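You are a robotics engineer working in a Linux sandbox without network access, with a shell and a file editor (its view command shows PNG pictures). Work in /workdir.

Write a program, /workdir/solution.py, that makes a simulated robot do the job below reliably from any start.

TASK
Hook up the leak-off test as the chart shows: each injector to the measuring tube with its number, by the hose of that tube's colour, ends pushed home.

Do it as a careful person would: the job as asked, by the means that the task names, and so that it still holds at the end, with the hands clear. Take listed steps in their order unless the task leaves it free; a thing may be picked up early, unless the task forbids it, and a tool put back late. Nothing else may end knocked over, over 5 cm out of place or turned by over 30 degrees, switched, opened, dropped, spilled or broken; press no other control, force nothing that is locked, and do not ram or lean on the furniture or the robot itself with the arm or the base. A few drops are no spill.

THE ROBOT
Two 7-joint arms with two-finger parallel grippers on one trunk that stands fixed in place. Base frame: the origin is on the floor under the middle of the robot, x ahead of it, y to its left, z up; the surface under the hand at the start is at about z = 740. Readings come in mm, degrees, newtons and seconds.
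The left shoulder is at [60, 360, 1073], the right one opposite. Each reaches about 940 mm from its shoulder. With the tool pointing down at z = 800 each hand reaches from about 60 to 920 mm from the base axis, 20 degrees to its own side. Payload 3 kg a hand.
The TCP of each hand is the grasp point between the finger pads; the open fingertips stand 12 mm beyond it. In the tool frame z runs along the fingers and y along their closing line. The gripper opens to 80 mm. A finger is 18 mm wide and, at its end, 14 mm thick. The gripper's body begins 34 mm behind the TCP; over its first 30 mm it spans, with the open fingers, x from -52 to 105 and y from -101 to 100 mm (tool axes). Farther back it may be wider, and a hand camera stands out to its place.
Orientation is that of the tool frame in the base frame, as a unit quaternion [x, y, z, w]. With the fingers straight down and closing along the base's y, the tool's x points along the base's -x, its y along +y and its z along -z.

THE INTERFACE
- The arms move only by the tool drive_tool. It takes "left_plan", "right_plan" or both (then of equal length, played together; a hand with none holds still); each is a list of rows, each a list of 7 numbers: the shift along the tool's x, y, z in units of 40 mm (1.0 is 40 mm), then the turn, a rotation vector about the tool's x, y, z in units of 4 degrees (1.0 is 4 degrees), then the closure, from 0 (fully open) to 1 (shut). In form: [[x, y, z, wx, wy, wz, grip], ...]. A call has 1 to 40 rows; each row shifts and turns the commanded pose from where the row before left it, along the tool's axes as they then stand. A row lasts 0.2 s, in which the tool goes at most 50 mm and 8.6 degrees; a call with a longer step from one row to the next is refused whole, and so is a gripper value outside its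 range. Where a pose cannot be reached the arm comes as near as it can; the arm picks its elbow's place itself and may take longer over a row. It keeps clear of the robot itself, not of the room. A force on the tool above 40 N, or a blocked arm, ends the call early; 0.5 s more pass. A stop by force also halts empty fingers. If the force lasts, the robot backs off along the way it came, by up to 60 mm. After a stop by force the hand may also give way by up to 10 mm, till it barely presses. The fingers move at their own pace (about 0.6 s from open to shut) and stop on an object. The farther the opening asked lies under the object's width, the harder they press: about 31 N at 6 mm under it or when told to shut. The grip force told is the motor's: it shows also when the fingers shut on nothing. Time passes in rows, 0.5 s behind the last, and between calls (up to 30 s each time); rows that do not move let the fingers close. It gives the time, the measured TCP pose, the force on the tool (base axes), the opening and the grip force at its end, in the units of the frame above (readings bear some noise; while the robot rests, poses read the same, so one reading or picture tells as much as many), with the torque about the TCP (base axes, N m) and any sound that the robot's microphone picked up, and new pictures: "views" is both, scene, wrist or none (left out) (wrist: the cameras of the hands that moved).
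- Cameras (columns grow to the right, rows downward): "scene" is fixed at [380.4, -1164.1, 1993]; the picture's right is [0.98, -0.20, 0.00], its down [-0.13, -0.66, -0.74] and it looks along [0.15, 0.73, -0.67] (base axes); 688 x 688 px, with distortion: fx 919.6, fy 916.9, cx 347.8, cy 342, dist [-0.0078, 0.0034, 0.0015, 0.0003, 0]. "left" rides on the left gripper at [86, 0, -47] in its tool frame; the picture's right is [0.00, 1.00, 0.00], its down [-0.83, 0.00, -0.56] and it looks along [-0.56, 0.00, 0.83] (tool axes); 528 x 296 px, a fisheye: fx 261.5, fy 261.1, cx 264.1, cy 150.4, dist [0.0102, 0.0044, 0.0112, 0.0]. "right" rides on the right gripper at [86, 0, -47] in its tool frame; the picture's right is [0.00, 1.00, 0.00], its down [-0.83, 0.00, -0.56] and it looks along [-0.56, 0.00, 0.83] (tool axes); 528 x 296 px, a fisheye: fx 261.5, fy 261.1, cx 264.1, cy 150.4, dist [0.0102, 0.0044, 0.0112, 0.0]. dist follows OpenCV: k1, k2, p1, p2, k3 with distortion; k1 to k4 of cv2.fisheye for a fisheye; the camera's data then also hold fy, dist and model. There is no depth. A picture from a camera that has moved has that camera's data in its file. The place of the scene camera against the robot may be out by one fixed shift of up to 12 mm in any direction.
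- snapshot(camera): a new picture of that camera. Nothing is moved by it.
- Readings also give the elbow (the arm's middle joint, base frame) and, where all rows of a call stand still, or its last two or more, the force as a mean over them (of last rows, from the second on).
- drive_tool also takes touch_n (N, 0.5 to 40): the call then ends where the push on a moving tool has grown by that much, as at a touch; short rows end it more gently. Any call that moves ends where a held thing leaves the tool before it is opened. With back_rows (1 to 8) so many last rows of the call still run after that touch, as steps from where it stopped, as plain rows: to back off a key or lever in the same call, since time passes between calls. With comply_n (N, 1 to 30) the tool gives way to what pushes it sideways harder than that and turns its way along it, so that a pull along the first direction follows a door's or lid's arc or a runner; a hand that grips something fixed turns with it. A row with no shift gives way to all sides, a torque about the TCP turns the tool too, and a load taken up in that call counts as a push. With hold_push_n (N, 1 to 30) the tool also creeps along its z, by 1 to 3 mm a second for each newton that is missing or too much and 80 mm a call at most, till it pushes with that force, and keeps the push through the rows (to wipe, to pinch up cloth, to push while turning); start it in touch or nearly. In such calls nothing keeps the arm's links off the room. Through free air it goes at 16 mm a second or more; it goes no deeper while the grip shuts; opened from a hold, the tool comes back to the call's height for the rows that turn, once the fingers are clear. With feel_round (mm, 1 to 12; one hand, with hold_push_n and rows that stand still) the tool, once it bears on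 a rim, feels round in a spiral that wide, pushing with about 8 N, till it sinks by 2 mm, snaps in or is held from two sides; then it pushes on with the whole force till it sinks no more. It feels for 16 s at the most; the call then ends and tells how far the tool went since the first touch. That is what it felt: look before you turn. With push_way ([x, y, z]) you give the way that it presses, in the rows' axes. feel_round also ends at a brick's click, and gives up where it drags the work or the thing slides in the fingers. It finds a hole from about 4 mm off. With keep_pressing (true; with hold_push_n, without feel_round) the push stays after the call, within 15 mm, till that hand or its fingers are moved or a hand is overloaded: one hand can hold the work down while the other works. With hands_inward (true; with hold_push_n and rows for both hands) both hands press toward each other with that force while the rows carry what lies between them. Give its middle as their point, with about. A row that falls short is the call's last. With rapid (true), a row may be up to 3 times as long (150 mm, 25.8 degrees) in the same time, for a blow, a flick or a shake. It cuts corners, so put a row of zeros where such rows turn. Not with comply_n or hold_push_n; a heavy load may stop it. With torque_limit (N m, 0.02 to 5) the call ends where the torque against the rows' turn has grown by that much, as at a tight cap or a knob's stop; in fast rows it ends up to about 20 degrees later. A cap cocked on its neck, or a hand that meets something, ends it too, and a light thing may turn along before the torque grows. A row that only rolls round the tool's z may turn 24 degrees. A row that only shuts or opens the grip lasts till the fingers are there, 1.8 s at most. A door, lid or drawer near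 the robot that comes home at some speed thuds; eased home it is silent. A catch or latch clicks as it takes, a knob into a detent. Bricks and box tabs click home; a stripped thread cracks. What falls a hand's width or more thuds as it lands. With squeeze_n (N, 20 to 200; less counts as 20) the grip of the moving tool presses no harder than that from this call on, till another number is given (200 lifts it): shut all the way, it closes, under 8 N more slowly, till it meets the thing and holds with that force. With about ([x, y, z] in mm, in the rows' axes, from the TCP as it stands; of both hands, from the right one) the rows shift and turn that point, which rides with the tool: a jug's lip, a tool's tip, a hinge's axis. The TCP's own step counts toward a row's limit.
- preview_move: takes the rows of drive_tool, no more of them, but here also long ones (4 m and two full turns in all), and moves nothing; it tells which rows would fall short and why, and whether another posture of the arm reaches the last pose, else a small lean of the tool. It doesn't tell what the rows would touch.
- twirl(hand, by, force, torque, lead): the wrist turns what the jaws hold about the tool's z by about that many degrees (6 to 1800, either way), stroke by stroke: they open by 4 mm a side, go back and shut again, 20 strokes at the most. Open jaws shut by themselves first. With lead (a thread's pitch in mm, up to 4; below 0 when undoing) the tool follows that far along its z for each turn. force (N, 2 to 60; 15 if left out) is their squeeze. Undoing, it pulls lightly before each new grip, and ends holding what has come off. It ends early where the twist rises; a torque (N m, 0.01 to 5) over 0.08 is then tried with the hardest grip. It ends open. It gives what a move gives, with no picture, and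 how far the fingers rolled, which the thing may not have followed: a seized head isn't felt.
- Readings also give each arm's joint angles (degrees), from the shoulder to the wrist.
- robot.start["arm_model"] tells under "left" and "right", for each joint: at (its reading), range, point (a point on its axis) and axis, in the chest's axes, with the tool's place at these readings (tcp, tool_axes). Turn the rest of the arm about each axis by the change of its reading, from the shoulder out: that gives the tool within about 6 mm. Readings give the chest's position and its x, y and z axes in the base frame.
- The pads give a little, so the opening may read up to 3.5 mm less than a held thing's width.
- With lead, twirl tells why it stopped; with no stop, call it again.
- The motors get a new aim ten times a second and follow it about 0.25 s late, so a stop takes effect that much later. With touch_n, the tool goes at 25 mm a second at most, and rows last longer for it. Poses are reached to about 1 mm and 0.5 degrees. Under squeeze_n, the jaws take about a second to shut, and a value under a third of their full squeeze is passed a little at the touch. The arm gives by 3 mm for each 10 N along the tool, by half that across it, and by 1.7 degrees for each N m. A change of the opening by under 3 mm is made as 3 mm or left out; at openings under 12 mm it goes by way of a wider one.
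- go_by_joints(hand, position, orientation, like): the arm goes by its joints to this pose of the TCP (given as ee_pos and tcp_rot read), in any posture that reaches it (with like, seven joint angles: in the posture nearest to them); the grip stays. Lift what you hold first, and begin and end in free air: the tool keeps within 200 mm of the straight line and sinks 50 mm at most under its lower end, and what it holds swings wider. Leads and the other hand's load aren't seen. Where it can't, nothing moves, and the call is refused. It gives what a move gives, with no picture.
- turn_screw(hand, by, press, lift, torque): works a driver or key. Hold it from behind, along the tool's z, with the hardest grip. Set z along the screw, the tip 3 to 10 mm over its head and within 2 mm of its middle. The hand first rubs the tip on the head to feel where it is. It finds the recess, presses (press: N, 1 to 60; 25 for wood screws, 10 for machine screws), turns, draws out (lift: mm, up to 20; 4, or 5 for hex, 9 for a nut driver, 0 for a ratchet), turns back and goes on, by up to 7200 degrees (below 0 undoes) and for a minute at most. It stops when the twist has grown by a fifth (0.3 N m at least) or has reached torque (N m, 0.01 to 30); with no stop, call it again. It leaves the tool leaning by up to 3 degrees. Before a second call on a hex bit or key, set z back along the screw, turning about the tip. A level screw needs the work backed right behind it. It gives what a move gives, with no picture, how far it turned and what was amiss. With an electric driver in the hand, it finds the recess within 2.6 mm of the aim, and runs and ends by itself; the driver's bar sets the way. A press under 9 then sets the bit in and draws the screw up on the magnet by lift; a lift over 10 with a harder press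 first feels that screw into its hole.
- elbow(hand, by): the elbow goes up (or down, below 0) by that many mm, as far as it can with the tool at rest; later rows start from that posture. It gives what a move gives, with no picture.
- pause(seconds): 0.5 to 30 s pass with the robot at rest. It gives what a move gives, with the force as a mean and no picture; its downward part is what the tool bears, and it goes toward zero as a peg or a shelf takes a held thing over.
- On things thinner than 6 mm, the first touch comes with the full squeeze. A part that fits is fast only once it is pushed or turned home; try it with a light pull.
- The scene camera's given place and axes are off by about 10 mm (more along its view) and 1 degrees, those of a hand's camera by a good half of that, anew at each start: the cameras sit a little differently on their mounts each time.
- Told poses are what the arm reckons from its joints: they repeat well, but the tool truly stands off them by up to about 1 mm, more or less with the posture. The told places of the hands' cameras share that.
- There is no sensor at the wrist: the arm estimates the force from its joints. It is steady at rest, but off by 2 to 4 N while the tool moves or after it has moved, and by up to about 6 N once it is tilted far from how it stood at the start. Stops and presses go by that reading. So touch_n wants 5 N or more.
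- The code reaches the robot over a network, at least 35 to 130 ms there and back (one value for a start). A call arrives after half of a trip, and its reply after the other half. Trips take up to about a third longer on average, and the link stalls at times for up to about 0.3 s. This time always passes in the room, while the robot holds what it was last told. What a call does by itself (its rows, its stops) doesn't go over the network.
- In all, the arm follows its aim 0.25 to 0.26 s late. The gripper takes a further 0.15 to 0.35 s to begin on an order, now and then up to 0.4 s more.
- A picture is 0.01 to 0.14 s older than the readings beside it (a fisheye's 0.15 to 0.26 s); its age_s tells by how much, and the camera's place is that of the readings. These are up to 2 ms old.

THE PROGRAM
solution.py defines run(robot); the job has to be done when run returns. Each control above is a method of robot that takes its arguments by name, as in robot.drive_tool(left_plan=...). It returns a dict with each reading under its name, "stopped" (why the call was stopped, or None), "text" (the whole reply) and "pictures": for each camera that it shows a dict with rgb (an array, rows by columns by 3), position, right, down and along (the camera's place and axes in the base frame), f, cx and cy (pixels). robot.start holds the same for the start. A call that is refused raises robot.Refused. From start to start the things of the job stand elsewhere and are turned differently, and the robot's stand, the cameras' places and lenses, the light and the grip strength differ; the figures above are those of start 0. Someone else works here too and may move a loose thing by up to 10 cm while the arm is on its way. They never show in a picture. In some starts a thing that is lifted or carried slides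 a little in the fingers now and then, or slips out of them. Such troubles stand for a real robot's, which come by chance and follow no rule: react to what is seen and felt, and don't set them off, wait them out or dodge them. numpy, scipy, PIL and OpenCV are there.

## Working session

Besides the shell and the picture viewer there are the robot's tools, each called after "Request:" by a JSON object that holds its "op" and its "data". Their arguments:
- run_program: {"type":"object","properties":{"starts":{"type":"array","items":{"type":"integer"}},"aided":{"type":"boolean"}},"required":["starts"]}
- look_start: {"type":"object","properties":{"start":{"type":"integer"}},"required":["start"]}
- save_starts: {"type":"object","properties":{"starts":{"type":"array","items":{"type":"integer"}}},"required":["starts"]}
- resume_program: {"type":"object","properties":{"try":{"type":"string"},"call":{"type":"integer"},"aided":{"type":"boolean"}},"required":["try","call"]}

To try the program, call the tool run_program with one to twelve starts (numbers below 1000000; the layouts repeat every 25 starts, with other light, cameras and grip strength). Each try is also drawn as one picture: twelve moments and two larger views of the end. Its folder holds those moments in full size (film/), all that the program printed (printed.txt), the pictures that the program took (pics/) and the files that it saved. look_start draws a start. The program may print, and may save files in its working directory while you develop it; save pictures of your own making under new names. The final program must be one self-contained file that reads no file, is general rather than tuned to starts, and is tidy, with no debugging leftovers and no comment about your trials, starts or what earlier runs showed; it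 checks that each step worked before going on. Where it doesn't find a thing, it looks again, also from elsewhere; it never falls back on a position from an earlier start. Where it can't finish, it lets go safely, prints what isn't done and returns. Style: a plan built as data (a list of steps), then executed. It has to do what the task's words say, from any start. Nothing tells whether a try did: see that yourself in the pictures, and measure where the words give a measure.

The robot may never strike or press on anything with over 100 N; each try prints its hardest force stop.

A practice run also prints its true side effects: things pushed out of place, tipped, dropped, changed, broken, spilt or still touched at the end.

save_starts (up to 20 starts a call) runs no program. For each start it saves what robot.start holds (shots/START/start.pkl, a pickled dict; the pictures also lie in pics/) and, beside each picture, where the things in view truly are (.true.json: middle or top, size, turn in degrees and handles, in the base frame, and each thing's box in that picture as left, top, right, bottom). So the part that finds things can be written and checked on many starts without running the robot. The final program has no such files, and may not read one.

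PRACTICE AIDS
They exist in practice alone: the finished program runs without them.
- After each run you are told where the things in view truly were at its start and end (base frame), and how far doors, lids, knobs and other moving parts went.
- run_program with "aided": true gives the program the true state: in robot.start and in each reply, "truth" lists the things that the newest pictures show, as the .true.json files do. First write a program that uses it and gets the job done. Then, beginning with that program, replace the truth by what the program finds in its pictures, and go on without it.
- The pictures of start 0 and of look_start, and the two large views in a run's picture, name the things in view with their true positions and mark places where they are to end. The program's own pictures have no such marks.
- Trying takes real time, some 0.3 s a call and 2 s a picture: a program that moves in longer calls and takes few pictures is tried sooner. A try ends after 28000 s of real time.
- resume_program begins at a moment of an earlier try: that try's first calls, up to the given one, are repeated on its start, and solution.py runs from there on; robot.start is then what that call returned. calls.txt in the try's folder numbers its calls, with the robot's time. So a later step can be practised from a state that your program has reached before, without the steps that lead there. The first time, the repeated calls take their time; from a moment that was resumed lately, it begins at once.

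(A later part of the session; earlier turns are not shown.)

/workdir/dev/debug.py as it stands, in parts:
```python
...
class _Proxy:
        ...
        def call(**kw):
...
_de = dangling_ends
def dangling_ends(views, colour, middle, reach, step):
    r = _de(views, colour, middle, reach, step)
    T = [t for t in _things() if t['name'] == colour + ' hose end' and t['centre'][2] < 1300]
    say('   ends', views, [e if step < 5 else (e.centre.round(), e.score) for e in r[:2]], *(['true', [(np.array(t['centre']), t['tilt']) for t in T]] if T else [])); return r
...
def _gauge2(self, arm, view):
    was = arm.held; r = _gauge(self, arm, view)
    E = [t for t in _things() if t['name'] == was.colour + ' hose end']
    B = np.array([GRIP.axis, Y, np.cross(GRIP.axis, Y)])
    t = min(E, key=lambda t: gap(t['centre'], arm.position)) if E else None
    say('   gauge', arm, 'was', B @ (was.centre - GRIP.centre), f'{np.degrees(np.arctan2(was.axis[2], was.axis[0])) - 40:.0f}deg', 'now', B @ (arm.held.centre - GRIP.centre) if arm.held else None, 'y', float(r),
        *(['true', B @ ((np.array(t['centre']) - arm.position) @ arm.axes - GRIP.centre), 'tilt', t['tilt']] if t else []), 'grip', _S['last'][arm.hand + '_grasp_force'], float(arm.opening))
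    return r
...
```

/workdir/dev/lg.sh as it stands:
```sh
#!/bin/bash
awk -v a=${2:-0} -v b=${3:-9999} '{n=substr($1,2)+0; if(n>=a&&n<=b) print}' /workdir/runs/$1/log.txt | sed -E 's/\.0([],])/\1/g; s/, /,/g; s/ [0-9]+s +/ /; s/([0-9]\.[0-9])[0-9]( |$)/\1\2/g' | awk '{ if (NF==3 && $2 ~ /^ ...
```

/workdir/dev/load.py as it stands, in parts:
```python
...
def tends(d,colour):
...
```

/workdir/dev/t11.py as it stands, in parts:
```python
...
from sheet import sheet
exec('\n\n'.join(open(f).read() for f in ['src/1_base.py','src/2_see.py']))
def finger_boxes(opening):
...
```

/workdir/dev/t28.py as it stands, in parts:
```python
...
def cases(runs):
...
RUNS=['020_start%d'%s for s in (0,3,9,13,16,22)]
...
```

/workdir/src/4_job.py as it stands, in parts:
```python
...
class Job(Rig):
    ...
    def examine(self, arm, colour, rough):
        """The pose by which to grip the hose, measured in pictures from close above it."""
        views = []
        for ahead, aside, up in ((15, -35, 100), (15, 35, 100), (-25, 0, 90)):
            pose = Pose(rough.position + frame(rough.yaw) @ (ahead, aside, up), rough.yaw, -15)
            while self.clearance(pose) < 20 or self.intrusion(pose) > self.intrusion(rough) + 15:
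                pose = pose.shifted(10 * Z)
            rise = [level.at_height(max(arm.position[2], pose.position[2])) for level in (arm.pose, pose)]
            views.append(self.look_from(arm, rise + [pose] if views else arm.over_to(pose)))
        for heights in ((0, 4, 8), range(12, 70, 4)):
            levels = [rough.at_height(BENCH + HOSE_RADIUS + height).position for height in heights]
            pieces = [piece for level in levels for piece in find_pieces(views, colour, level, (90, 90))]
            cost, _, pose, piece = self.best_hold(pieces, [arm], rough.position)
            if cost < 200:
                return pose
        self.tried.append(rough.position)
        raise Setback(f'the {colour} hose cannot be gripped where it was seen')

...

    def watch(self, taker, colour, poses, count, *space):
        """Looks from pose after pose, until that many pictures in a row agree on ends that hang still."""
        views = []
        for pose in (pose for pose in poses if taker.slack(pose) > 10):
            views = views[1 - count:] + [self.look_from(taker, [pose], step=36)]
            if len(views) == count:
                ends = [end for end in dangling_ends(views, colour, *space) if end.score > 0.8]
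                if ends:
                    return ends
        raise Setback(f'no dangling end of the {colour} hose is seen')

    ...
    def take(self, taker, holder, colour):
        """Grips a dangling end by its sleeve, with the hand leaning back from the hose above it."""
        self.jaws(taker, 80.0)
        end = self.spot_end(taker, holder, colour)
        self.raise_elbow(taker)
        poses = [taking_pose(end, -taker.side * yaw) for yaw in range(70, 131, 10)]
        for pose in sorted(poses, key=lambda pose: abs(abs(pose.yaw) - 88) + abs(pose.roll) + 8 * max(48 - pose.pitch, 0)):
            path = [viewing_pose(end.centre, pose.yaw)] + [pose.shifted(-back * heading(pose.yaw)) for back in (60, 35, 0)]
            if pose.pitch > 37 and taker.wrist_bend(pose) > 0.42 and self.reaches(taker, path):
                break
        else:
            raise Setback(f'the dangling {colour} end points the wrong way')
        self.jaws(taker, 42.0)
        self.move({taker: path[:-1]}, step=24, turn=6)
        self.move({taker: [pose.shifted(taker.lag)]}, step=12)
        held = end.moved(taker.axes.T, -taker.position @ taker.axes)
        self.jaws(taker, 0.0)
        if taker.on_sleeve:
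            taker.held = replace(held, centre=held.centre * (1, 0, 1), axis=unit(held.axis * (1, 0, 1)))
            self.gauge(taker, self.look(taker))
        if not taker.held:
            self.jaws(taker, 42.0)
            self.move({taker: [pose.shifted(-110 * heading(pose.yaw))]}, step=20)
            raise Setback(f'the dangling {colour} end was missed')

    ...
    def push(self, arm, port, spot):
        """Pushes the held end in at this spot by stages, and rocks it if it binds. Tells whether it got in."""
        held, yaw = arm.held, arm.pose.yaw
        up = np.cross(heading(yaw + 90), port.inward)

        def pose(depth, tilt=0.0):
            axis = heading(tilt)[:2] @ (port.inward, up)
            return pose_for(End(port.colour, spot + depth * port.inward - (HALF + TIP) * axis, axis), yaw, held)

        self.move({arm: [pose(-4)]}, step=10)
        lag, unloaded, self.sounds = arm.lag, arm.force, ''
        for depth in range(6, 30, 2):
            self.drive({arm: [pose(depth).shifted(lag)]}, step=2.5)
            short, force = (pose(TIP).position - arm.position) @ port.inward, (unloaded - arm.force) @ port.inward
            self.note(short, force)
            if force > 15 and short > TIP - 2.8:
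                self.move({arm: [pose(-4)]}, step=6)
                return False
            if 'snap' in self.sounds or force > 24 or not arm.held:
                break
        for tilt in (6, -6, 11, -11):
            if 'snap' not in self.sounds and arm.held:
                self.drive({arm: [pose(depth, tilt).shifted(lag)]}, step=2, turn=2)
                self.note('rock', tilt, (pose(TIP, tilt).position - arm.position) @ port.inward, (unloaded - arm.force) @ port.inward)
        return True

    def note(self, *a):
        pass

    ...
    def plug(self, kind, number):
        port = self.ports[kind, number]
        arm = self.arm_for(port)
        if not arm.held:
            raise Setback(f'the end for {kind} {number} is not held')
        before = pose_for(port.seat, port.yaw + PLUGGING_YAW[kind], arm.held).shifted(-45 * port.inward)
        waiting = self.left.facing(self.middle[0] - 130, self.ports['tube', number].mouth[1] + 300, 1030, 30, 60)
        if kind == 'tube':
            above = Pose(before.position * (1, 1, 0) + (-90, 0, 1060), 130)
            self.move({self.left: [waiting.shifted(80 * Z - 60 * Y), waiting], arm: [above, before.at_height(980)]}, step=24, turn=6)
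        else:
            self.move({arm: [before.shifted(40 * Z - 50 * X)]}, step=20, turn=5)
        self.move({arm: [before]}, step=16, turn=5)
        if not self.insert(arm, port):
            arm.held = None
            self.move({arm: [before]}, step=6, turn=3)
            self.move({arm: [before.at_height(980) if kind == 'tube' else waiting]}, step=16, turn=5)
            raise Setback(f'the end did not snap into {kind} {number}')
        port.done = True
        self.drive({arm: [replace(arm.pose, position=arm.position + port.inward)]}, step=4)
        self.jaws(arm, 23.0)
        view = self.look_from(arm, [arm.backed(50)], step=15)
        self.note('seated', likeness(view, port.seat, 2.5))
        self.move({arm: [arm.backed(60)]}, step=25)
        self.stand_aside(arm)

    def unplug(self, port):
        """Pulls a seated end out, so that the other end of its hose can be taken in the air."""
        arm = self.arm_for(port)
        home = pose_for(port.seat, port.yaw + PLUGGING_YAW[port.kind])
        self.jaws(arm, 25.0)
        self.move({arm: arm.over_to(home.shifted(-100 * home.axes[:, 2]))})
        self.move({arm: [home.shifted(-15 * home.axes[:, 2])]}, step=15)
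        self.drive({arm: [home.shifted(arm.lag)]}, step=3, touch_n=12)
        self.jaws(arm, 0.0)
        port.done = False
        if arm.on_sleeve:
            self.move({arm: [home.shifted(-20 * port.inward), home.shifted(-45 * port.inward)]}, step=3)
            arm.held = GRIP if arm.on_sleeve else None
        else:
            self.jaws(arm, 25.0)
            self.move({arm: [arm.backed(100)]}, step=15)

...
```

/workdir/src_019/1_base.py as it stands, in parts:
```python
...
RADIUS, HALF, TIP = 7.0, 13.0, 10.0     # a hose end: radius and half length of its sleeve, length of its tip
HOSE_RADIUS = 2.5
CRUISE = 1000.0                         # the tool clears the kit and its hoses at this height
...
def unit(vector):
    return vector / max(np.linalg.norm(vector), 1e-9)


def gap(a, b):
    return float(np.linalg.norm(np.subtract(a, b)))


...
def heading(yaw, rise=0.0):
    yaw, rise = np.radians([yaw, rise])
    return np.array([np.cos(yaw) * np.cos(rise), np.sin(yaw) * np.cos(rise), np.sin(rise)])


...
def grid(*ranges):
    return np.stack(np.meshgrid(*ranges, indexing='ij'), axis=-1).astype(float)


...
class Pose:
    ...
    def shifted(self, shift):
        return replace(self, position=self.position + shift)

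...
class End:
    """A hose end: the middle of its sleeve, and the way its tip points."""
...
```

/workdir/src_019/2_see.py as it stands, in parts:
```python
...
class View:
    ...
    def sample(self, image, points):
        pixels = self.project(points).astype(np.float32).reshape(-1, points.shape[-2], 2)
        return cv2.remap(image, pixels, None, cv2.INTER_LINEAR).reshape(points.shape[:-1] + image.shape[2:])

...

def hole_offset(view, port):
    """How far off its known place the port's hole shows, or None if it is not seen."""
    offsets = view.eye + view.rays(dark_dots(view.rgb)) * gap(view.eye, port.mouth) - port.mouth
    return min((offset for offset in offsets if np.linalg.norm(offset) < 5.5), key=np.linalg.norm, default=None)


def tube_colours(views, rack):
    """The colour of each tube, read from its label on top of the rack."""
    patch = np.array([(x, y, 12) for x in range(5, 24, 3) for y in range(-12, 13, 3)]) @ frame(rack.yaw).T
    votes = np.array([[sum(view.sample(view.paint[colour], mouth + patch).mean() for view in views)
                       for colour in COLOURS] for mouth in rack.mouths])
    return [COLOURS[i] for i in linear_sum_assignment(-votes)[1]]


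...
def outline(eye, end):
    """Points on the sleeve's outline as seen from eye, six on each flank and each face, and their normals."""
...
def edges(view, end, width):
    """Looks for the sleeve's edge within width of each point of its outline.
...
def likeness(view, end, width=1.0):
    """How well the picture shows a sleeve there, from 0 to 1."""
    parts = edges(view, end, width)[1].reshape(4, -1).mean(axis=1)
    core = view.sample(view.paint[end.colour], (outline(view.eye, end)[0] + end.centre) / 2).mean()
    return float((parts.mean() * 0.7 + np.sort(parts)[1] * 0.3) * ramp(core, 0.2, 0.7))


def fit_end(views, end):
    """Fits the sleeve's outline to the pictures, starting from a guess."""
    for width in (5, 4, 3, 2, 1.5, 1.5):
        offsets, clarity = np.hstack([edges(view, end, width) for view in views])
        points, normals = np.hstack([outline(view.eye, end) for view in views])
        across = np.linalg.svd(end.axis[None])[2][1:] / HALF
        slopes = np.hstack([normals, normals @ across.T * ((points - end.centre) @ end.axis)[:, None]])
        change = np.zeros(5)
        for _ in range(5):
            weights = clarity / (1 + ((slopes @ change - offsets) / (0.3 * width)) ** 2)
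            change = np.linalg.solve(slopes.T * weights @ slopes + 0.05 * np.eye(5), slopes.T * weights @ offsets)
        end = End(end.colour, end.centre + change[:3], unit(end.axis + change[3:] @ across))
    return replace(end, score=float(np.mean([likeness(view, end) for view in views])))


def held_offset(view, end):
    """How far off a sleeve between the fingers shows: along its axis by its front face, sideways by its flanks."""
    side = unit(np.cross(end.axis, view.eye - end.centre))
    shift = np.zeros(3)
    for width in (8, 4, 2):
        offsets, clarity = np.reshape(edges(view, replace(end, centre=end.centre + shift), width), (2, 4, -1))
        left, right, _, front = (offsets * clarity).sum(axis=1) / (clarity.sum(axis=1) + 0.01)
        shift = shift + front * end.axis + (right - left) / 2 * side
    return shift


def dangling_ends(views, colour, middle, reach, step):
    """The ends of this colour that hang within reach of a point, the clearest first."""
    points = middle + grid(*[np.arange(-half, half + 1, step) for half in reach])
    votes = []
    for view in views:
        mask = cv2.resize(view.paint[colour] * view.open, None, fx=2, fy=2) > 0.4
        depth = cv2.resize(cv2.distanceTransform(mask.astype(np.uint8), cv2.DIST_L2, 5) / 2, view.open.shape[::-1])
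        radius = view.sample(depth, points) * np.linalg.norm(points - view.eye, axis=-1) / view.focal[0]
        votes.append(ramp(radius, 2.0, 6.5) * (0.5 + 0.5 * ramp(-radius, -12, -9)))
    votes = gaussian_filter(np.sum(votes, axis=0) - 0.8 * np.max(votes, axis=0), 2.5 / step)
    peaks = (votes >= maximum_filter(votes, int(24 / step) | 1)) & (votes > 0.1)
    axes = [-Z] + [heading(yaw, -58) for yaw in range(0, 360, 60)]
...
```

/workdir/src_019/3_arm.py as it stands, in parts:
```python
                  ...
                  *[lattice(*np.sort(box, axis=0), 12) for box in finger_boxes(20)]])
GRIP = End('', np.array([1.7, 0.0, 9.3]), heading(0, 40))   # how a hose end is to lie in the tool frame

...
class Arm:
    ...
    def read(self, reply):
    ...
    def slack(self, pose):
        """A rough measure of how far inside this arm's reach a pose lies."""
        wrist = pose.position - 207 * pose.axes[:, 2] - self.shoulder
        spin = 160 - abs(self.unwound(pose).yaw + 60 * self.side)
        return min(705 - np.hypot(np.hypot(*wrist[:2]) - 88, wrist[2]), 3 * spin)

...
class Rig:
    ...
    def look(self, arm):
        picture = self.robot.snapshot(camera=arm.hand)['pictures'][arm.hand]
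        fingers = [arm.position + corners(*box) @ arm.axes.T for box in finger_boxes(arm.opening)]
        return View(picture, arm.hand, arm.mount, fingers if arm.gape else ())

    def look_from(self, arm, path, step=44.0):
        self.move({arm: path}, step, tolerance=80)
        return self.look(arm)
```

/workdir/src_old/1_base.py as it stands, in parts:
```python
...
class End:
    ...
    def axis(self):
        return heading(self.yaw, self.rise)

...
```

View /workdir/v/a.png

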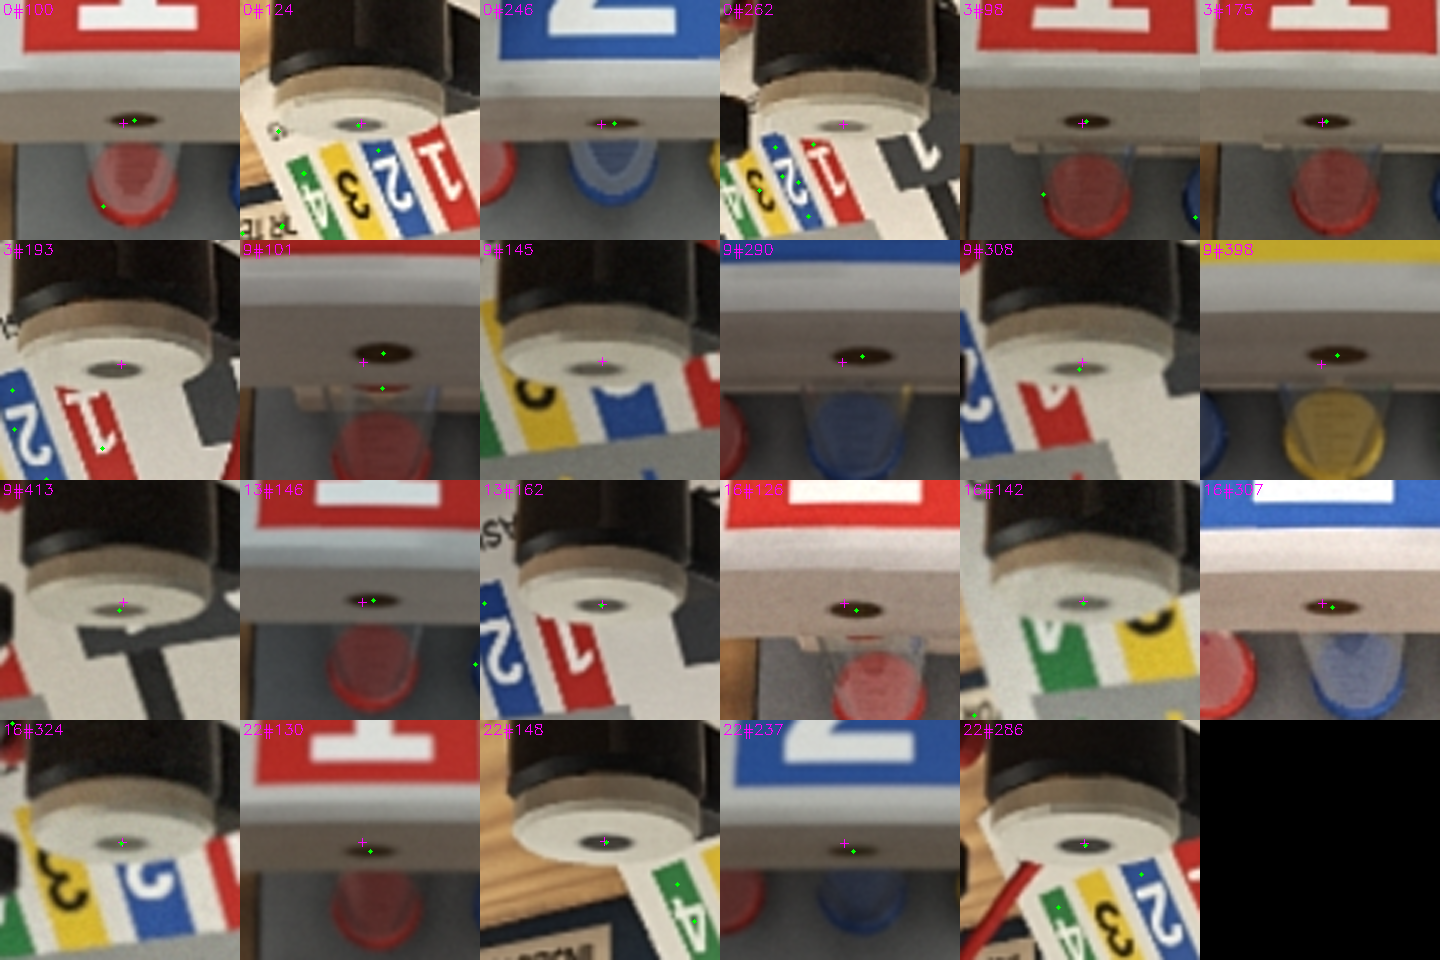

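```bash
cd /workdir && dev/lg.sh 020_start3 114 175 230; echo; dev/lg.sh 020_start22 45 102 230;  dev/lg.sh 020_start22 302 392 230
```

```text
#114 rock 6 -4.8 24.7
#115 rock -6 -6.6 20.5
#116 rock 11 -6.7 21.5
#117 rock -11 -7.7 12.0
#119 XX plug the end did not snap into tube 1
#130 ends [v126 v128 v130] [[[651,208,1093] 0.80]] true [[[682,177,996] 29]]
#134 !! R ['right hand out of reach,approached as far as the arm can: row 3 (row 3: the arm would meet the other arm; short by 9.0 mm and 7.0 degrees)']
#134 drive R P([625,132,1148] 71 22 0) err [-18.9,11.6,-3] F [0.4,0,-0.8] o 79.9 [42,22,0,85,7,52,-18]
#136 !! R ['right hand out of reach,approached as far as the arm can: row 1 (row 1: the arm would meet the other arm; short by 10.0 mm and 7.0 degrees)']
#136 drive R P([644,128,1148] 85 22 0) err [-38,15.6,-3] F [0.2,-0.2,-0.7] o 79.9 [42,22,0,85,7,52,-18]
#139 ends [v133 v135 v137 v139] [] true [[[616,149,981] 1]]
#140 !! R ['right hand out of reach,approached as far as the arm can: row 1 (row 1: the arm would meet the other arm; short by 4.0 mm and 3.0 degrees)']
#140 drive R P([637,129,1148] 80 22 0) err [-31.2,14.4,0.3] F [1.2,-0.3,0.3] o 79.9 [42,22,0,84,6,53,-15]
#141 ends [v135 v137 v139 v141] [] true [[[617,149,980] 0]]
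#142 !! R ['right hand out of reach,approached as far as the arm can: row 1 (row 1: the arm would meet the other arm; short by 7.0 mm and 5.0 degrees)']
#142 drive R P([617,136,1148] 65 22 0) err [-10.9,8.1,0.5] F [0.7,-0.5,1.2] o 79.9 [42,22,0,84,6,53,-16]
#143 ends [v137 v139 v141 v143] [End(r [676.3,245.5,1123.2] [49,58,-65] s0.56)] true [[[620,148,981] 0]]
#143 XX take no dangling end of the red hose is seen
#152 ends [v148 v150 v152] [[[654,34,943] 0.67] [[636,92,924] 0.67]] true [[[644,64,937] 2]]
#154 ends [v150 v152 v154] [[[649,51,940] 0.67] [[636,92,925] 0.67]] true [[[648,68,937] 1]]
#156 ends [v152 v154 v156] [[[648,56,938] 1.00] [[651,68,1030] 0.82]] true [[[648,68,937] 1]]
#165 ends [v159 v161 v163 v165] [End(r [648,67.8,936.1] [-1,14,-99] s0.99)] true [[[648,68,937] 1]]
#166 elbow r [27] [15,37,13,78,15,69,-103]
#172 gauge R was [-0.4,0,0.1] 0deg now [0.3,0,0.1] y 0.7 true [-1.3,-0.2,1] tilt 0 grip 32.0 12.6
#172 took R P([649,62,942] 90 58 0) [5,36,28,101,67,39,-118]
#172 plug tube 1
#175 gauge R was [0.3,0,0.1] 0deg now [-0.2,0,0.1] y 0.6 true [-1.3,0.3,1.3] tilt 97 grip 31.9 12.6
#175 aim End(r [1.4,0,9.3] [77,0,64] s0.99) [0.2,0.1,0] True

#47 shut L P([628,68,753] -75 0 0) z 753.1 F [-3.7,1.2,1.7] o 3.4
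#56 ends [v52 v54 v56] [[[601,6,933] 0.65] [[626,-49,954] 0.65]] true [[[610,-8,938] 4]]
#58 ends [v54 v56 v58] [[[626,-47,951] 0.98]] true [[[621,14,937] 2]]
#67 ends [v61 v63 v65 v67] [] true [[[625,23,937] 3]]
#69 ends [v63 v65 v67 v69] [] true [[[625,23,936] 3]]
#71 ends [v65 v67 v69 v71] [] true [[[625,23,936] 3]]
#73 ends [v67 v69 v71 v73] [] true [[[625,23,937] 3]]
#75 ends [v69 v71 v73 v75] [] true [[[625,23,937] 3]]
#77 ends [v71 v73 v75 v77] [] true [[[625,23,936] 3]]
#77 XX take no dangling end of the red hose is seen
#85 ends [v81 v83 v85] [[[664,80,937] 1.00] [[668,80,986] 0.72]] true [[[663,80,937] 3]]
#94 ends [v88 v90 v92 v94] [End(r [662.5,80.9,936] [-1,17,-99] s0.99)] true [[[663,81,937] 3]]
#100 gauge R was [0.9,0,0.3] -0deg now [1.1,0,0.3] y 0.6 true [0.9,0.3,0.5] tilt 2 grip 31.5 12.9
#100 took R P([662,73,943] 90 60 1) [8,39,25,96,68,41,-117]
#302 XX plug the end did not snap into injector 2
#302 unplug t2
#307 shut R P([772,-8,882] 180 -40 0) z 880.9 F [-2.9,-2.7,0.8] o 13.1
#308 !! R ['heard: pop']
#319 ends [v315 v317 v319] [] true [[[592,-32,970] 37]]
#321 ends [v317 v319 v321] [] true [[[604,66,977] 38]]
#323 ends [v319 v321 v323] [] true [[[572,-10,973] 41]]
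#325 ends [v321 v323 v325] [] true [[[578,63,982] 43]]
#327 ends [v323 v325 v327] [] true [[[674,-61,979] 29]]
#327 XX take no dangling end of the blue hose is seen
#336 ends [v332 v334 v336] [[[664,-79,969] 0.67] [[678,-29,981] 0.67]] true [[[667,-64,974] 37]]
#338 ends [v334 v336 v338] [[[668,-63,974] 0.87]] true [[[668,-65,974] 37]]
#347 ends [v341 v343 v345 v347] [End(b [669.4,-65.7,973.8] [-5,80,-59] s0.92)] true [[[668,-65,974] 37]]
#347 XX take the dangling blue end points the wrong way
#355 ends [v351 v353 v355] [[[658,-35,973] 1.00]] true [[[657,-34,974] 36]]
#364 ends [v358 v360 v362 v364] [End(b [658.4,-33.4,973.5] [-45,50,-74] s0.98)] true [[[657,-34,974] 36]]
#365 preview left hand would fall short: row 3,4,5,6,7,8 (row 3: the arm is stretched; short by 12.0 mm and 12.0 degrees; no clear posture reaches the last pose from here)
#366 preview left hand would fall short: row 3,4,5,6,7 (row 3: the arm is stretched; short by 8.0 mm and 7.0 degrees; no clear posture reaches the last pose from here; it does with the tool turned by [-1,-2
#366 XX take the dangling blue end points the wrong way
#374 ends [v370 v372 v374] [[[618,-9,973] 1.00]] true [[[617,-13,973] 36]]
#383 ends [v377 v379 v381 v383] [End(b [618.4,-14.1,972.6] [-60,-3,-80] s0.98)] true [[[618,-14,973] 37]]
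#389 gauge L was [-0.3,0,-0.4] -0deg now [-1.1,0,-0.4] y 0.5 true [-0.4,0,-0.6] tilt 36 grip 31.9 13.0
#389 took L P([622,-8,977] -90 52 -37) [13,33,7,95,60,74,-81]
#389 plug tube 2
```

```bash
cd /workdir && dev/lg.sh 020_start13 45 146 230; echo; dev/lg.sh 020_start16 45 125 230;  dev/lg.sh 020_start22 208 240 230
```

```text
#49 shut R P([660,-166,752] 45 0 0) z 752.9 F [-0.1,0,1.7] o 2.9
#58 ends [v54 v56 v58] [[[610,-96,1074] 1.00]] true [[[609,-95,1073] 45] [[629,13,1283] 9]]
#67 ends [v61 v63 v65 v67] [End(r [610.1,-98.1,1071.6] [-14,-69,-71] s0.96)] true [[[612,-96,1073] 45] [[651,-20,1279] 28]]
#68 elbow l [31] [16,31,16,69,14,82,-94]
#74 gauge L was [0.1,0,0.3] 0deg now None y -0.8 true [-3.1,-0.4,-0.9] tilt 45 grip 44.6 12.6
#76 XX take the dangling red end was missed
#85 ends [v81 v83 v85] [[[589,-66,1073] 1.00]] true [[[589,-65,1072] 45] [[695,-84,1279] 10]]
#94 ends [v88 v90 v92 v94] [End(r [588.4,-64.3,1072.5] [-67,-2,-74] s0.99)] true [[[589,-65,1073] 45] [[695,-84,1279] 10]]
#100 gauge L was [-0.3,0,0.2] 0deg now [-0.6,0,0.2] y -0.1 true [-0.3,0.3,1.1] tilt 43 grip 45.1 12.8
#100 took L P([594,-59,1078] -90 51 -42) [12,27,14,92,58,77,-66]
#111 ends [v107 v109 v111] [[[559,16,936] 0.91] [[565,40,983] 0.73]] true [[[560,11,939] 28]]
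#120 ends [v114 v116 v118 v120] [End(r [559.1,11.2,938] [-17,-45,-88] s0.97)] true [[[560,11,939] 28]]
#120 XX take the dangling red end points the wrong way
#128 ends [v124 v126 v128] [[[664,22,933] 1.00] [[627,37,1179] 0.67]] true [[[668,12,938] 28]]
#137 ends [v131 v133 v135 v137] [End(r [667.6,11.9,938.1] [41,-14,-90] s0.98)] true [[[668,12,939] 27]]
#143 gauge R was [0.9,0,-0] 0deg now [1.1,0,-0] y 0.8 true [0.7,0.7,0.4] tilt 27 grip 45.1 12.4
#143 took R P([667,7,946] 100 38 -23) [14,28,17,107,60,26,-132]
#143 plug tube 1
#146 gauge R was [1.1,0,-0] 0deg now [1.1,0,-0] y 0.8 true [0.3,0.4,0.7] tilt 93 grip 44.5 12.4
#146 aim End(r [2.5,0,10] [76,0,65] s0.98) [0.3,-0.6,-0] True

#47 shut R P([598,-216,753] 128 0 0) z 752.8 F [0.2,0.1,-0.1] o 3.7
#48 !! R ['heard: thud']
#56 ends [v52 v54 v56] [[[599,-93,1029] 1.00]] true [[[600,-90,1031] 2]]
#65 ends [v59 v61 v63 v65] [End(r [600.4,-92.5,1028.5] [-4,-13,-99] s0.96)] true [[[630,11,1297] 16] [[603,-91,1031] 3]]
#66 elbow l [25] [9,30,25,80,10,73,-94]
#72 gauge L was [-0.7,0,0] 1deg now [-3.4,0,-0] y -0.1 true [-3.4,0.5,-2.3] tilt 3 grip 36.0 12.8
#72 took L P([601,-85,1035] -90 58 -2) [2,24,34,107,64,39,-106]
#73 elbow l [34] [19,21,15,106,72,45,-109]
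#76 elbow r [27] [-5,3,27,81,22,82,-58]
#85 ends [v81 v83 v85] [[[625,-54,967] 0.67] [[632,-79,975] 0.64]] true [[[610,-19,953] 17]]
#87 ends [v83 v85 v87] [[[603,1,949] 0.67]] true [[[604,-18,953] 17]]
#89 ends [v85 v87 v89] [[[606,-7,951] 1.00] [[526,228,1038] 0.60]] true [[[604,-18,953] 17]]
#98 ends [v92 v94 v96 v98] [End(r [603.5,-18.3,953.1] [3,-28,-96] s0.99)] true [[[604,-18,953] 17]]
#99 elbow r [35] [3,26,21,96,14,65,-106]
#99 XX take the dangling red end points the wrong way
#107 ends [v103 v105 v107] [[[686,80,950] 1.00] [[673,81,998] 0.79]] true [[[685,74,952] 16]]
#116 ends [v110 v112 v114 v116] [End(r [684.5,73.6,952.1] [31,9,-95] s0.98)] true [[[685,74,953] 17]]
#122 gauge R was [0.2,0,0.1] 0deg now [0.6,0,0.1] y 0.8 true [0.6,-0.5,0.6] tilt 18 grip 36.3 13.0
#122 took R P([683,67,959] 90 55 -18) [5,38,32,98,68,26,-134]
#122 plug tube 1
#123 elbow r [32] [12,36,22,97,74,30,-136]
#208 gauge R was [-0,0,-0.1] -0deg now [-2.9,0,-0.1] y 0.7 true [-1.8,-0,-1.8] tilt 8 grip 32.2 13.0
#208 took R P([625,-17,1221] 90 64 -5) [4,6,17,105,69,61,-105]
#219 ends [v215 v217 v219] [[[622,2,959] 1.00]] true [[[623,4,961] 3]]
#228 ends [v222 v224 v226 v228] [End(b [623.6,3.3,959.4] [-4,-22,-97] s0.96)] true [[[623,4,961] 3]]
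#234 gauge L was [0.1,0,-0.2] -0deg now [1.7,0,-0.2] y 0.1 true [3.1,-1,5.8] tilt 3 grip 32.5 12.5
#234 took L P([625,11,965] -90 63 -2) [9,25,14,112,79,53,-126]
#234 plug tube 2
#237 gauge R was [-2.9,0,-0.1] -0deg now [-2.4,0,-0.1] y 1.0 true [-1.9,0.5,-1.7] tilt 109 grip 31.7 12.9
#237 aim End(b [-0.1,0,7.7] [77,0,64] s0.95) [-1.1,-0.2,0] True
(8.4,13.4)(8.4,17.9)
```

```bash
cd /workdir && cat > dev/t33.py <<'E'
exec(open('/workdir/dev/t28.py').read().split("\nif __name__")[0])
def best_shift(view, points, normals, directions, spans):
    shifts = grid(*[np.arange(-span, span, 0.25) for span in spans]).reshape(-1, 2)
    inner, outer = (view.sample(view.smooth, points + way * W * normals + (shifts @ directions)[:, None]) for way in (-1, 1))
    contrast = np.linalg.norm(outer - inner, axis=-1) / (np.linalg.norm(outer + inner, axis=-1) + K)
    score = np.sqrt(contrast).mean(axis=1) * (1 - PR * np.sum((shifts / spans) ** 2, axis=1))
    return shifts[score.argmax()] @ directions
def held2(view, end):
    side = unit(np.cross(end.axis, view.eye - end.centre))
    up = np.cross(side, end.axis)
    points, tangents = [], []
    for angle in np.radians(ANG):
        points.append(HALF * end.axis + RADIUS * (np.cos(angle) * side + np.sin(angle) * up))
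        tangents.append(np.cos(angle) * up - np.sin(angle) * side)
    for way in (-1, 1):
        for along, radius in ((6, RADIUS), (8, RADIUS), (10, RADIUS), (17, 2.25), (20, 2.25)):
            points.append(along * end.axis + way * radius * side); tangents.append(end.axis)
    for k in TIPS:
        points.append((HALF+TIP)*end.axis+k*side); tangents.append(side)
    points=end.centre+np.array(points); normals=np.cross(tangents,view.eye-points); normals/=np.linalg.norm(normals,axis=1,keepdims=True)
    return best_shift(view,points,normals,np.array([end.axis,side]),(8,3))
def hole2(view, port):
    side = unit(np.cross(port.inward, view.eye - port.mouth))
    ring = np.array([heading(angle)[:2] for angle in range(0, 360, 30)]) @ (side, np.cross(side, port.inward))
    shifts = grid(*[np.arange(-3.5, 3.5, 0.2)] * 2).reshape(-1, 2) @ (port.inward, side)
    inner, outer = (view.sample(view.smooth.max(axis=2), port.mouth + shifts[:, None] + radius * ring) for radius in (1.5, 5.5))
    depth = 1 - inner.mean(axis=1) / np.percentile(outer, 20, axis=1)
    return shifts[depth.argmax()], depth.max()
C=[]
for run,n,v,col,was,true,port in cases(RUNS):
    d=v.d; c,a,t=min(tends(d,col),key=lambda e:gap(e[0],d['position']))
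    if a is not None: a=unit(a-a@d['axes'][:,1]*d['axes'][:,1]); C.append((run,n,v,End(col,c-(c-d['position'])@d['axes'][:,1]*d['axes'][:,1],a),port))
    if port: h,k=hole2(v,port); print(run[9:],n,port.kind[0],'hole',round(h@port.inward,1),round(h@d['axes'][:,1],1),round(k,2))
rng=np.random.default_rng(0)
W,K,PR=.5,60,.15; ANG=[30,45,60,75,105,120,135,150,210,225,240,300,315,330]; TIPS=(-1,0,1)
for run,n,v,e,port in C:
    y=v.d['axes'][:,1]; out=[]
    for off,tilt in ((0,0),(3,3),(-3,-3),(3,-3),(-3,3),(6,0),(-6,0)):
        g=End(e.colour,e.centre+off*e.axis,Rotation.from_rotvec(y*tilt,degrees=True).apply(e.axis)); s=held2(v,g); out.append(round(s@e.axis+off,1))
        if not off: lat=s@y
    print('%-7s'%(run[9:]+'#'+str(n)),v.hand[0],e.colour[0],port.kind[0] if port else '-',round(lat,1),np.array(out))
E
python3 dev/t33.py
```

```text
0 100 t hole 0.3 1.5 0.54
0 124 i hole -0.3 -0.7 0.44
0 246 t hole 0.1 1.7 0.43
0 262 i hole -0.3 -0.1 0.33
3 98 t hole 0.3 0.9 0.56
3 175 t hole 0.1 0.3 0.57
3 193 i hole -0.7 -1.1 0.52
9 101 t hole 1.1 2.7 0.6
9 145 i hole -1.1 -0.7 0.42
9 290 t hole 0.7 2.3 0.56
9 308 i hole -1.1 -0.9 0.4
9 398 t hole 1.1 1.9 0.53
9 413 i hole -1.1 -0.5 0.39
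13 146 t hole 0.3 1.5 0.52
13 162 i hole -0.3 -0.3 0.49
16 126 t hole -0.9 1.7 0.61
16 142 i hole -0.3 0.1 0.39
16 307 t hole -0.5 1.7 0.54
16 324 i hole -0.1 -0.5 0.39
22 130 t hole -1.3 0.9 0.4
22 148 i hole -0.1 0.1 0.61
22 237 t hole -1.1 1.1 0.36
22 286 i hole -0.3 0.1 0.62
0#71    l r - 0.0 [-1.5 -1.5 -1.8 -1.5 -1.3 -1.5 -1.5]
0#100   r r t 1.2 [1.  1.3 0.7 0.8 1.2 1.  1. ]
0#124   l r i 0.0 [-0.2  0.  -0.5 -0.5 -0.  -0.2 -0.5]
0#241   l b - -0.2 [-1.  -0.7 -1.  -1.  -0.8 -0.8 -1. ]
0#246   r b t 1.2 [0.8 0.8 0.2 0.5 1.  0.7 0.5]
0#262   l b i -0.2 [-1.2 -1.2 -1.5 -1.2 -1.3 -1.3 -1.5]
3#69    l r - 0.7 [-0.2  0.  -0.5 -0.5 -0.  -0.2 -0.2]
3#98    r r t 0.2 [0.5 0.5 0.7 1.  0.5 0.5 0.2]
3#175   r r t 0.5 [0.8 1.  0.5 0.5 1.  0.7 0.8]
9#72    l r - 0.5 [1.  1.  0.7 1.  1.  1.  0.8]
9#101   r r t 1.0 [1.2 1.3 1.2 1.3 1.2 1.2 1.3]
9#145   l r i 0.2 [1.5 1.5 1.2 1.5 1.5 1.8 1.5]
9#286   l b - 0.5 [1.8 1.8 1.5 1.8 1.7 1.8 1.5]
9#290   r b t 1.2 [ 0.5  0.   0.2  0.5 -0.   0.5  0. ]
9#308   l b i 0.7 [1.2 1.5 1.2 1.3 1.5 1.5 1.2]
9#395   l y - 0.5 [0.7 1.  0.7 0.8 1.  0.8 0.7]
9#398   r y t 1.0 [0.5 0.8 0.2 0.3 1.  0.5 0.5]
9#413   l y i 0.7 [1.7 1.5 1.2 1.5 1.7 1.8 1.5]
13#143  r r - 0.5 [ 0.3  0.3 -0.   0.3  0.2  0.2  0. ]
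13#146  r r t 0.5 [0.7 0.8 0.5 0.5 0.7 0.8 0.5]
13#162  l r i -0.5 [-0.2  0.  -0.3 -0.2 -0.  -0.  -0.2]
13#343  l b - -0.5 [-0.2  0.  -0.5 -0.2 -0.  -0.2 -0.2]
16#122  r r - 1.0 [-0.8 -0.5  0.7  1.  -0.5  1.2 -0.8]
16#126  r r t 0.7 [-1.3 -1.  -1.3 -1.2 -1.  -1.2 -1.2]
16#252  l b - 0.0 [-0.8 -0.2 -1.  -0.7 -0.5 -0.5 -0.8]
16#278  l b - 0.0 [ 0.2  0.5 -0.   0.   0.5  0.2  0.2]
16#304  l b - 0.2 [ 0.5  1.  -0.   0.3  1.   0.8  0.5]
16#307  r b t 1.0 [-1.  -0.7 -1.3 -1.  -0.7 -1.  -1. ]
16#324  l b i -0.0 [0.8 1.  0.2 0.5 1.2 1.  0.5]
22#126  l r - 1.0 [0.8 3.5 0.5 0.8 0.7 3.7 0.5]
22#130  r r t 1.0 [-0.3  0.3 -0.5 -0.2  0.2 -0.  -0.2]
22#208  r b - 0.7 [2.  2.  2.2 2.5 2.  2.7 1. ]
22#237  r b t 1.0 [-0.5  0.  -0.8 -0.7 -0.  -0.2 -0.5]
22#286  l b i 0.2 [-0.   2.8 -0.   2.  -0.3  2.3 -0. ]
```

```bash
cd /workdir && python3 - <<'E'
import re
def sub(f,a,b):
    s=open(f).read(); assert s.count(a)==1,(f,a,s.count(a)); open(f,'w').write(s.replace(a,b))
f='src/2_see.py'
s=open(f).read()
a=s.index('def hole_offset'); b=s.index('def tube_colours')
s=s[:a]+'''def hole_offset(view, port):
    """How far off its known place the port's hole shows, or None if it is not seen."""
    side = unit(np.cross(port.inward, view.eye - port.mouth))
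    ring = np.array([heading(angle)[:2] for angle in range(0, 360, 30)]) @ (side, np.cross(side, port.inward))
    shifts = grid(*[np.arange(-3.5, 3.6, 0.2)] * 2).reshape(-1, 2) @ (port.inward, side)
    hole, rim = (view.sample(view.smooth.max(axis=2), port.mouth + shifts[:, None] + radius * ring) for radius in (1.5, 5.5))
    depth = 1 - hole.mean(axis=1) / (np.percentile(rim, 20, axis=1) + 1)
    return shifts[depth.argmax()] if depth.max() > 0.15 else None


'''+s[b:]
a=s.index('def fit_end'); b=s.index('def dangling_ends')
s=s[:a]+'''def fit_end(views, end):
    """Fits the sleeve's outline to the pictures, starting from a guess.

    The flanks give its axis and the front face its place along that; the tail hides the rear face.
    """
    flank, front = (np.tile(np.repeat(parts, 6), len(views)) for parts in ((1, 1, 0, 0), (0, 0, 0, 1)))
    for width in (5, 4, 3, 2, 1.5, 1.5):
        offsets, clarity = np.hstack([edges(view, end, width) for view in views])
        points, normals = np.hstack([outline(view.eye, end) for view in views])
        across = np.linalg.svd(end.axis[None])[2][1:] / HALF
        slopes = np.hstack([normals, normals @ across.T * (flank * ((points - end.centre) @ end.axis))[:, None]])
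        change = np.zeros(5)
        for _ in range(5):
            weights = (flank + front) * clarity / (1 + ((slopes @ change - offsets) / (0.3 * width)) ** 2)
            change = np.linalg.solve(slopes.T * weights @ slopes + 0.05 * np.eye(5), slopes.T * weights @ offsets)
        end = End(end.colour, end.centre + change[:3], unit(end.axis + change[3:] @ across))
    return replace(end, score=float(np.mean([likeness(view, end) for view in views])))


def held_offset(view, end):
    """How far off an end between the fingers shows, along its axis and sideways, by the edges of its front part."""
    side = unit(np.cross(end.axis, view.eye - end.centre))
    marks = [((HALF, *RADIUS * heading(angle)[:2]), (0, *heading(angle + 90)[:2]))
             for angle in (30, 45, 60, 75, 105, 120, 135, 150, 210, 225, 240, 300, 315, 330)]
    marks += [((along, way * radius, 0), X) for way in (-1, 1)
              for along, radius in ((6, RADIUS), (8, RADIUS), (10, RADIUS), (17, TIP_RADIUS), (20, TIP_RADIUS))]
    marks += [((HALF + TIP, aside, 0), Y) for aside in (-1, 0, 1)]
    points, tangents = np.transpose(marks, (1, 0, 2)) @ (end.axis, side, np.cross(side, end.axis))
    normals = np.array([unit(np.cross(tangent, view.eye - end.centre - point)) for point, tangent in zip(points, tangents)])
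    shares = grid(np.linspace(-1, 1, 65), np.linspace(-1, 1, 25)).reshape(-1, 2)
    shifts = shares @ (8 * end.axis, 3 * side)
    inner, outer = (view.sample(view.smooth, end.centre + shifts[:, None] + points + way * normals) for way in (-0.5, 0.5))
    contrast = np.linalg.norm(outer - inner, axis=-1) / (np.linalg.norm(outer + inner, axis=-1) + 60)
    return shifts[np.argmax(np.sqrt(contrast).mean(axis=1) * (1 - 0.15 * np.sum(shares ** 2, axis=1)))]


'''+s[b:]
open(f,'w').write(s)
sub('src/1_base.py','HOSE_RADIUS = 2.5','TIP_RADIUS, HOSE_RADIUS = 2.25, 2.5')
sub('src/3_arm.py',"End('', np.array([1.7, 0.0, 9.3]), heading(0, 40))","End('', np.array([3.0, 0.0, 9.0]), heading(0, 32))")
f='src/4_job.py'
sub(f,'arm.held = GRIP if arm.on_sleeve else None','arm.held = replace(GRIP, colour=port.colour) if arm.on_sleeve else None')
sub(f,'8 * max(48 - pose.pitch, 0)','8 * max(52 - pose.pitch, 0)')
sub(f,'pose.pitch > 37','pose.pitch > 41')
sub(f,'.shifted(-45 * port.inward)\n        waiting','.shifted(-58 * port.inward)\n        waiting')
sub(f,'before.shifted(40 * Z - 50 * X)','before.shifted(30 * Z - 50 * X)')
sub(f,'for tilt in (6, -6, 11, -11):','for tilt in (4, 0, -4, -8, -3, 3, 8, 12, 4, -4, -12):')
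sub(f,'''        views = []
        for pose in (pose for pose in poses if taker.slack(pose) > 10):
            views = views[1 - count:] + [self.look_from(taker, [pose], step=36)]
''','''        views = []
        for pose in (pose for pose in poses if taker.slack(pose) > 10):
            view = self.look_from(taker, [pose], step=36)
            views = views[1 - count:] + [view if views else self.at_rest(taker, colour, view)]
''')
sub(f,'''    def watch(self''','''    def at_rest(self, arm, colour, view):
        """Takes picture after picture until the hose has stopped swinging; returns the last one."""
        for _ in range(12):
            self.call('pause', seconds=1.7)
            before, view = view, self.look(arm)
            moved = np.sum(abs(view.paint[colour] - before.paint[colour]) > 0.6)
            self.note('moved', moved)
            if moved < 60:
                break
        return view

    def watch(self''')
E
sed -i 's/ - 40:.0f}deg/ - 32:.0f}deg/' dev/debug.py; cat dev/fake.py | head -80
```

```text
# kinematic fake robot: min-norm IK, no physics; perception is replaced
import sys,pickle,json,glob; sys.path.insert(0,'/workdir/dev')
from kin import Chain
exec('\n\n'.join(open(f).read() for f in sorted(glob.glob('/workdir/src/*.py'))))
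class Fake:
    class Refused(Exception): pass
    def __init__(s,n):
        s.start=pickle.load(open(f'/workdir/shots/{n}/start.pkl','rb')); s.t=0; s.log=[]; s.elb=0; s.where=''; s.bad=[]
        s.ch={h:Chain(s.start,h) for h in('left','right')}; s.q={h:c.at.copy() for h,c in s.ch.items()}
        s.cmd={h:s.ch[h].fk(s.q[h])[:2] for h in s.q}; s.op={h:80.0 for h in s.q}; s.margin=np.full(7,99.); s.maxsw=0
    def J(s,h):
        x,Q,A,P=s.ch[h].fk(s.q[h]); return x,Q,np.vstack([np.cross(A,x-P).T/300,A.T])
    def go(s,h,p,R):
        c=s.ch[h]
        for k in range(25):
            x,Q,J=s.J(h); e=np.concatenate([(p-x)/300,Rotation.from_matrix(R@Q.T).as_rotvec()])
            if np.linalg.norm(e)<3e-4: break
            d=J.T@np.linalg.solve(J@J.T+1e-4*np.eye(6),e); d*=min(1,0.06/abs(d).max())
            s.q[h]=np.clip(s.q[h]+d,c.lim[:,0],c.lim[:,1])
        m=np.degrees(np.minimum(s.q[h]-c.lim[:,0],c.lim[:,1]-s.q[h])); s.margin=np.minimum(s.margin,m); s.maxsw=max(s.maxsw,abs(np.degrees(s.q[h][2])))
        if np.linalg.norm(e)>5e-3 or m.min()<0.5:
            if not s.bad or s.bad[-1][:2]!=(s.where,h[0]): s.bad.append((s.where,h[0],p.astype(int).tolist(),np.degrees(s.q[h]).astype(int).tolist(),int(np.linalg.norm(e)*300)))
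            s.cmd[h]=c.fk(s.q[h])[:2] if np.linalg.norm(e)>5e-3 else s.cmd[h]
    def reply(s):
        r=dict(text='heard: snap' if s.where.startswith('push') else '',stopped=None,time_s=s.t)
        for h in s.q:
            p,R=s.ch[h].fk(s.q[h])[:2]
            r.update({h+'_ee_pos':p,h+'_tcp_rot':Rotation.from_matrix(R).as_quat(),h+'_force':np.zeros(3),h+'_opening':s.op[h],h+'_joint angles':np.degrees(s.q[h])})
        return r
    def drive_tool(s,left_plan=None,right_plan=None,**k):
        for h,plan in(('left',left_plan),('right',right_plan)):
            for row in plan or []:
                assert s.where=='preview' or np.linalg.norm(row[:3])*40<=50 and np.linalg.norm(row[3:6])*4<=8.6,(s.where,row)
                p,R=s.cmd[h]; s.cmd[h]=p+R@np.array(row[:3])*40,R@Rotation.from_rotvec(np.array(row[3:6])*4,degrees=True).as_matrix()
                s.go(h,*s.cmd[h]); o=80*(1-row[6])
                if o>0: s.op[h]=o
                elif s.op[h]>15: s.op[h]=3.5 if s.cmd[h][0][2]<800 else 12.8
            if plan and len(plan)>3 and len(sys.argv)>2 and h[0] in sys.argv[2]:
                p,R=s.cmd[h]; y,r,t=Rotation.from_matrix(R).as_euler('ZXY',degrees=True); print(s.where[:11],h[0],*np.array([*p,y,wrap(180-t),r]).round().astype(int),'|',*np.degrees(s.q[h]).round().astype(int))
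        s.t+=0.2*len(left_plan or right_plan)+0.6; return s.reply()
    def elbow(s,hand,by):
        s.elb+=1; s.t+=2; last=None
        for k in range(300):
            x,Q,J=s.J(hand); n=np.linalg.svd(J)[2][-1]; c=s.ch[hand]
            z=[c.fk(s.q[hand]+w*0.02*n)[3][3,2] for w in(-1,0,1)]
            if np.argmax(z)==1: break
            q=s.q[hand]+(np.argmax(z)-1)*0.02*n
            if (q<c.lim[:,0]).any() or (q>c.lim[:,1]).any(): break
            s.q[hand]=q; s.go(hand,*s.cmd[hand])
        if len(sys.argv)>2 and hand[0] in sys.argv[2]: print('  elbow',*np.degrees(s.q[hand]).round().astype(int))
        return s.reply()
    def preview_move(s,**k):
        import copy as C
        f=C.copy(s); f.q=dict(s.q); f.cmd=dict(s.cmd); f.op=dict(s.op); f.bad=[]; f.where='preview'; f.drive_tool(**k)
        return dict(text='no' if f.bad else 'every row is in reach')
    def go_by_joints(s,hand,position,orientation,like):
        s.byj=getattr(s,'byj',0)+1; s.t+=3; s.cmd[hand]=np.array(position),Rotation.from_quat(orientation).as_matrix(); s.q[hand]=s.ch[hand].ik(*s.cmd[hand],np.radians(like))[0]; return s.reply()
    def pause(s,seconds): s.t+=seconds; return s.reply()
def trial(n,seed):
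    rng=np.random.default_rng(seed); F=Fake(n); G=globals()
    T=json.load(open(glob.glob(f'/workdir/shots/{n}/pics/*scene*.true.json')[0])); T=T.get('things',T) if isinstance(T,dict) else T
    hoses={t['name'].split()[0]:np.array(t['corners'],float) for t in T if t['name'].endswith(' hose')}
    m=np.vstack(list(hoses.values())).mean(0); x=744. if m[0]<610 else 794.; y=float(np.clip(m[1],-100,100))-131
    rows=[Row('tube',np.array([x,y,875.])),Row('injector',np.array([x+6,y+275,865.]))]
    class V: rgb=None
    def look(self,arm): F.t+=0.2; job[0]=self; v=V(); v.arm=arm; return v
    job=[None]; Rig.look=look
    G['dark_dots']=lambda rgb:[]; G['agreed_row']=lambda s,kind:(rows[kind!='tube'] if len(s)>(1 if kind=='tube' else 9) else None)
    G['adjust']=lambda s,r:(rows,dict(left=np.zeros(6),right=np.zeros(6)),dict(a=99)); G['tube_colours']=lambda v,r:COLOURS[::-1][:2]+('blue','red')
    def pieces(views,colour,middle,reach,pitch=1):
        H=hoses[colour]; out=[]
        for a,b in zip(H[:-1],H[1:]):
            c=(a+b)/2
            for c in [a*w+b*(1-w) for w in (0.2,0.5,0.8)]:
              if (abs(c-middle)[:2]<reach).all() and c[2]>735 and abs(middle[2]-742.5)<1: out.append(Piece(c*(1,1,0)+742.5*Z,bearing(b-a)%180,0.9,0.05*rng.random()))
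        return out
    G['find_pieces']=pieces
    def ends(views,colour,middle,reach,step):
        a=views[-1].arm; o=job[0].other(a)
        c=middle if step<5 else o.position*(1,1,0)+(rng.normal()*20,a.side*rng.uniform(-20,85),rng.uniform(940,975) if o.held else rng.uniform(950,1220))
```

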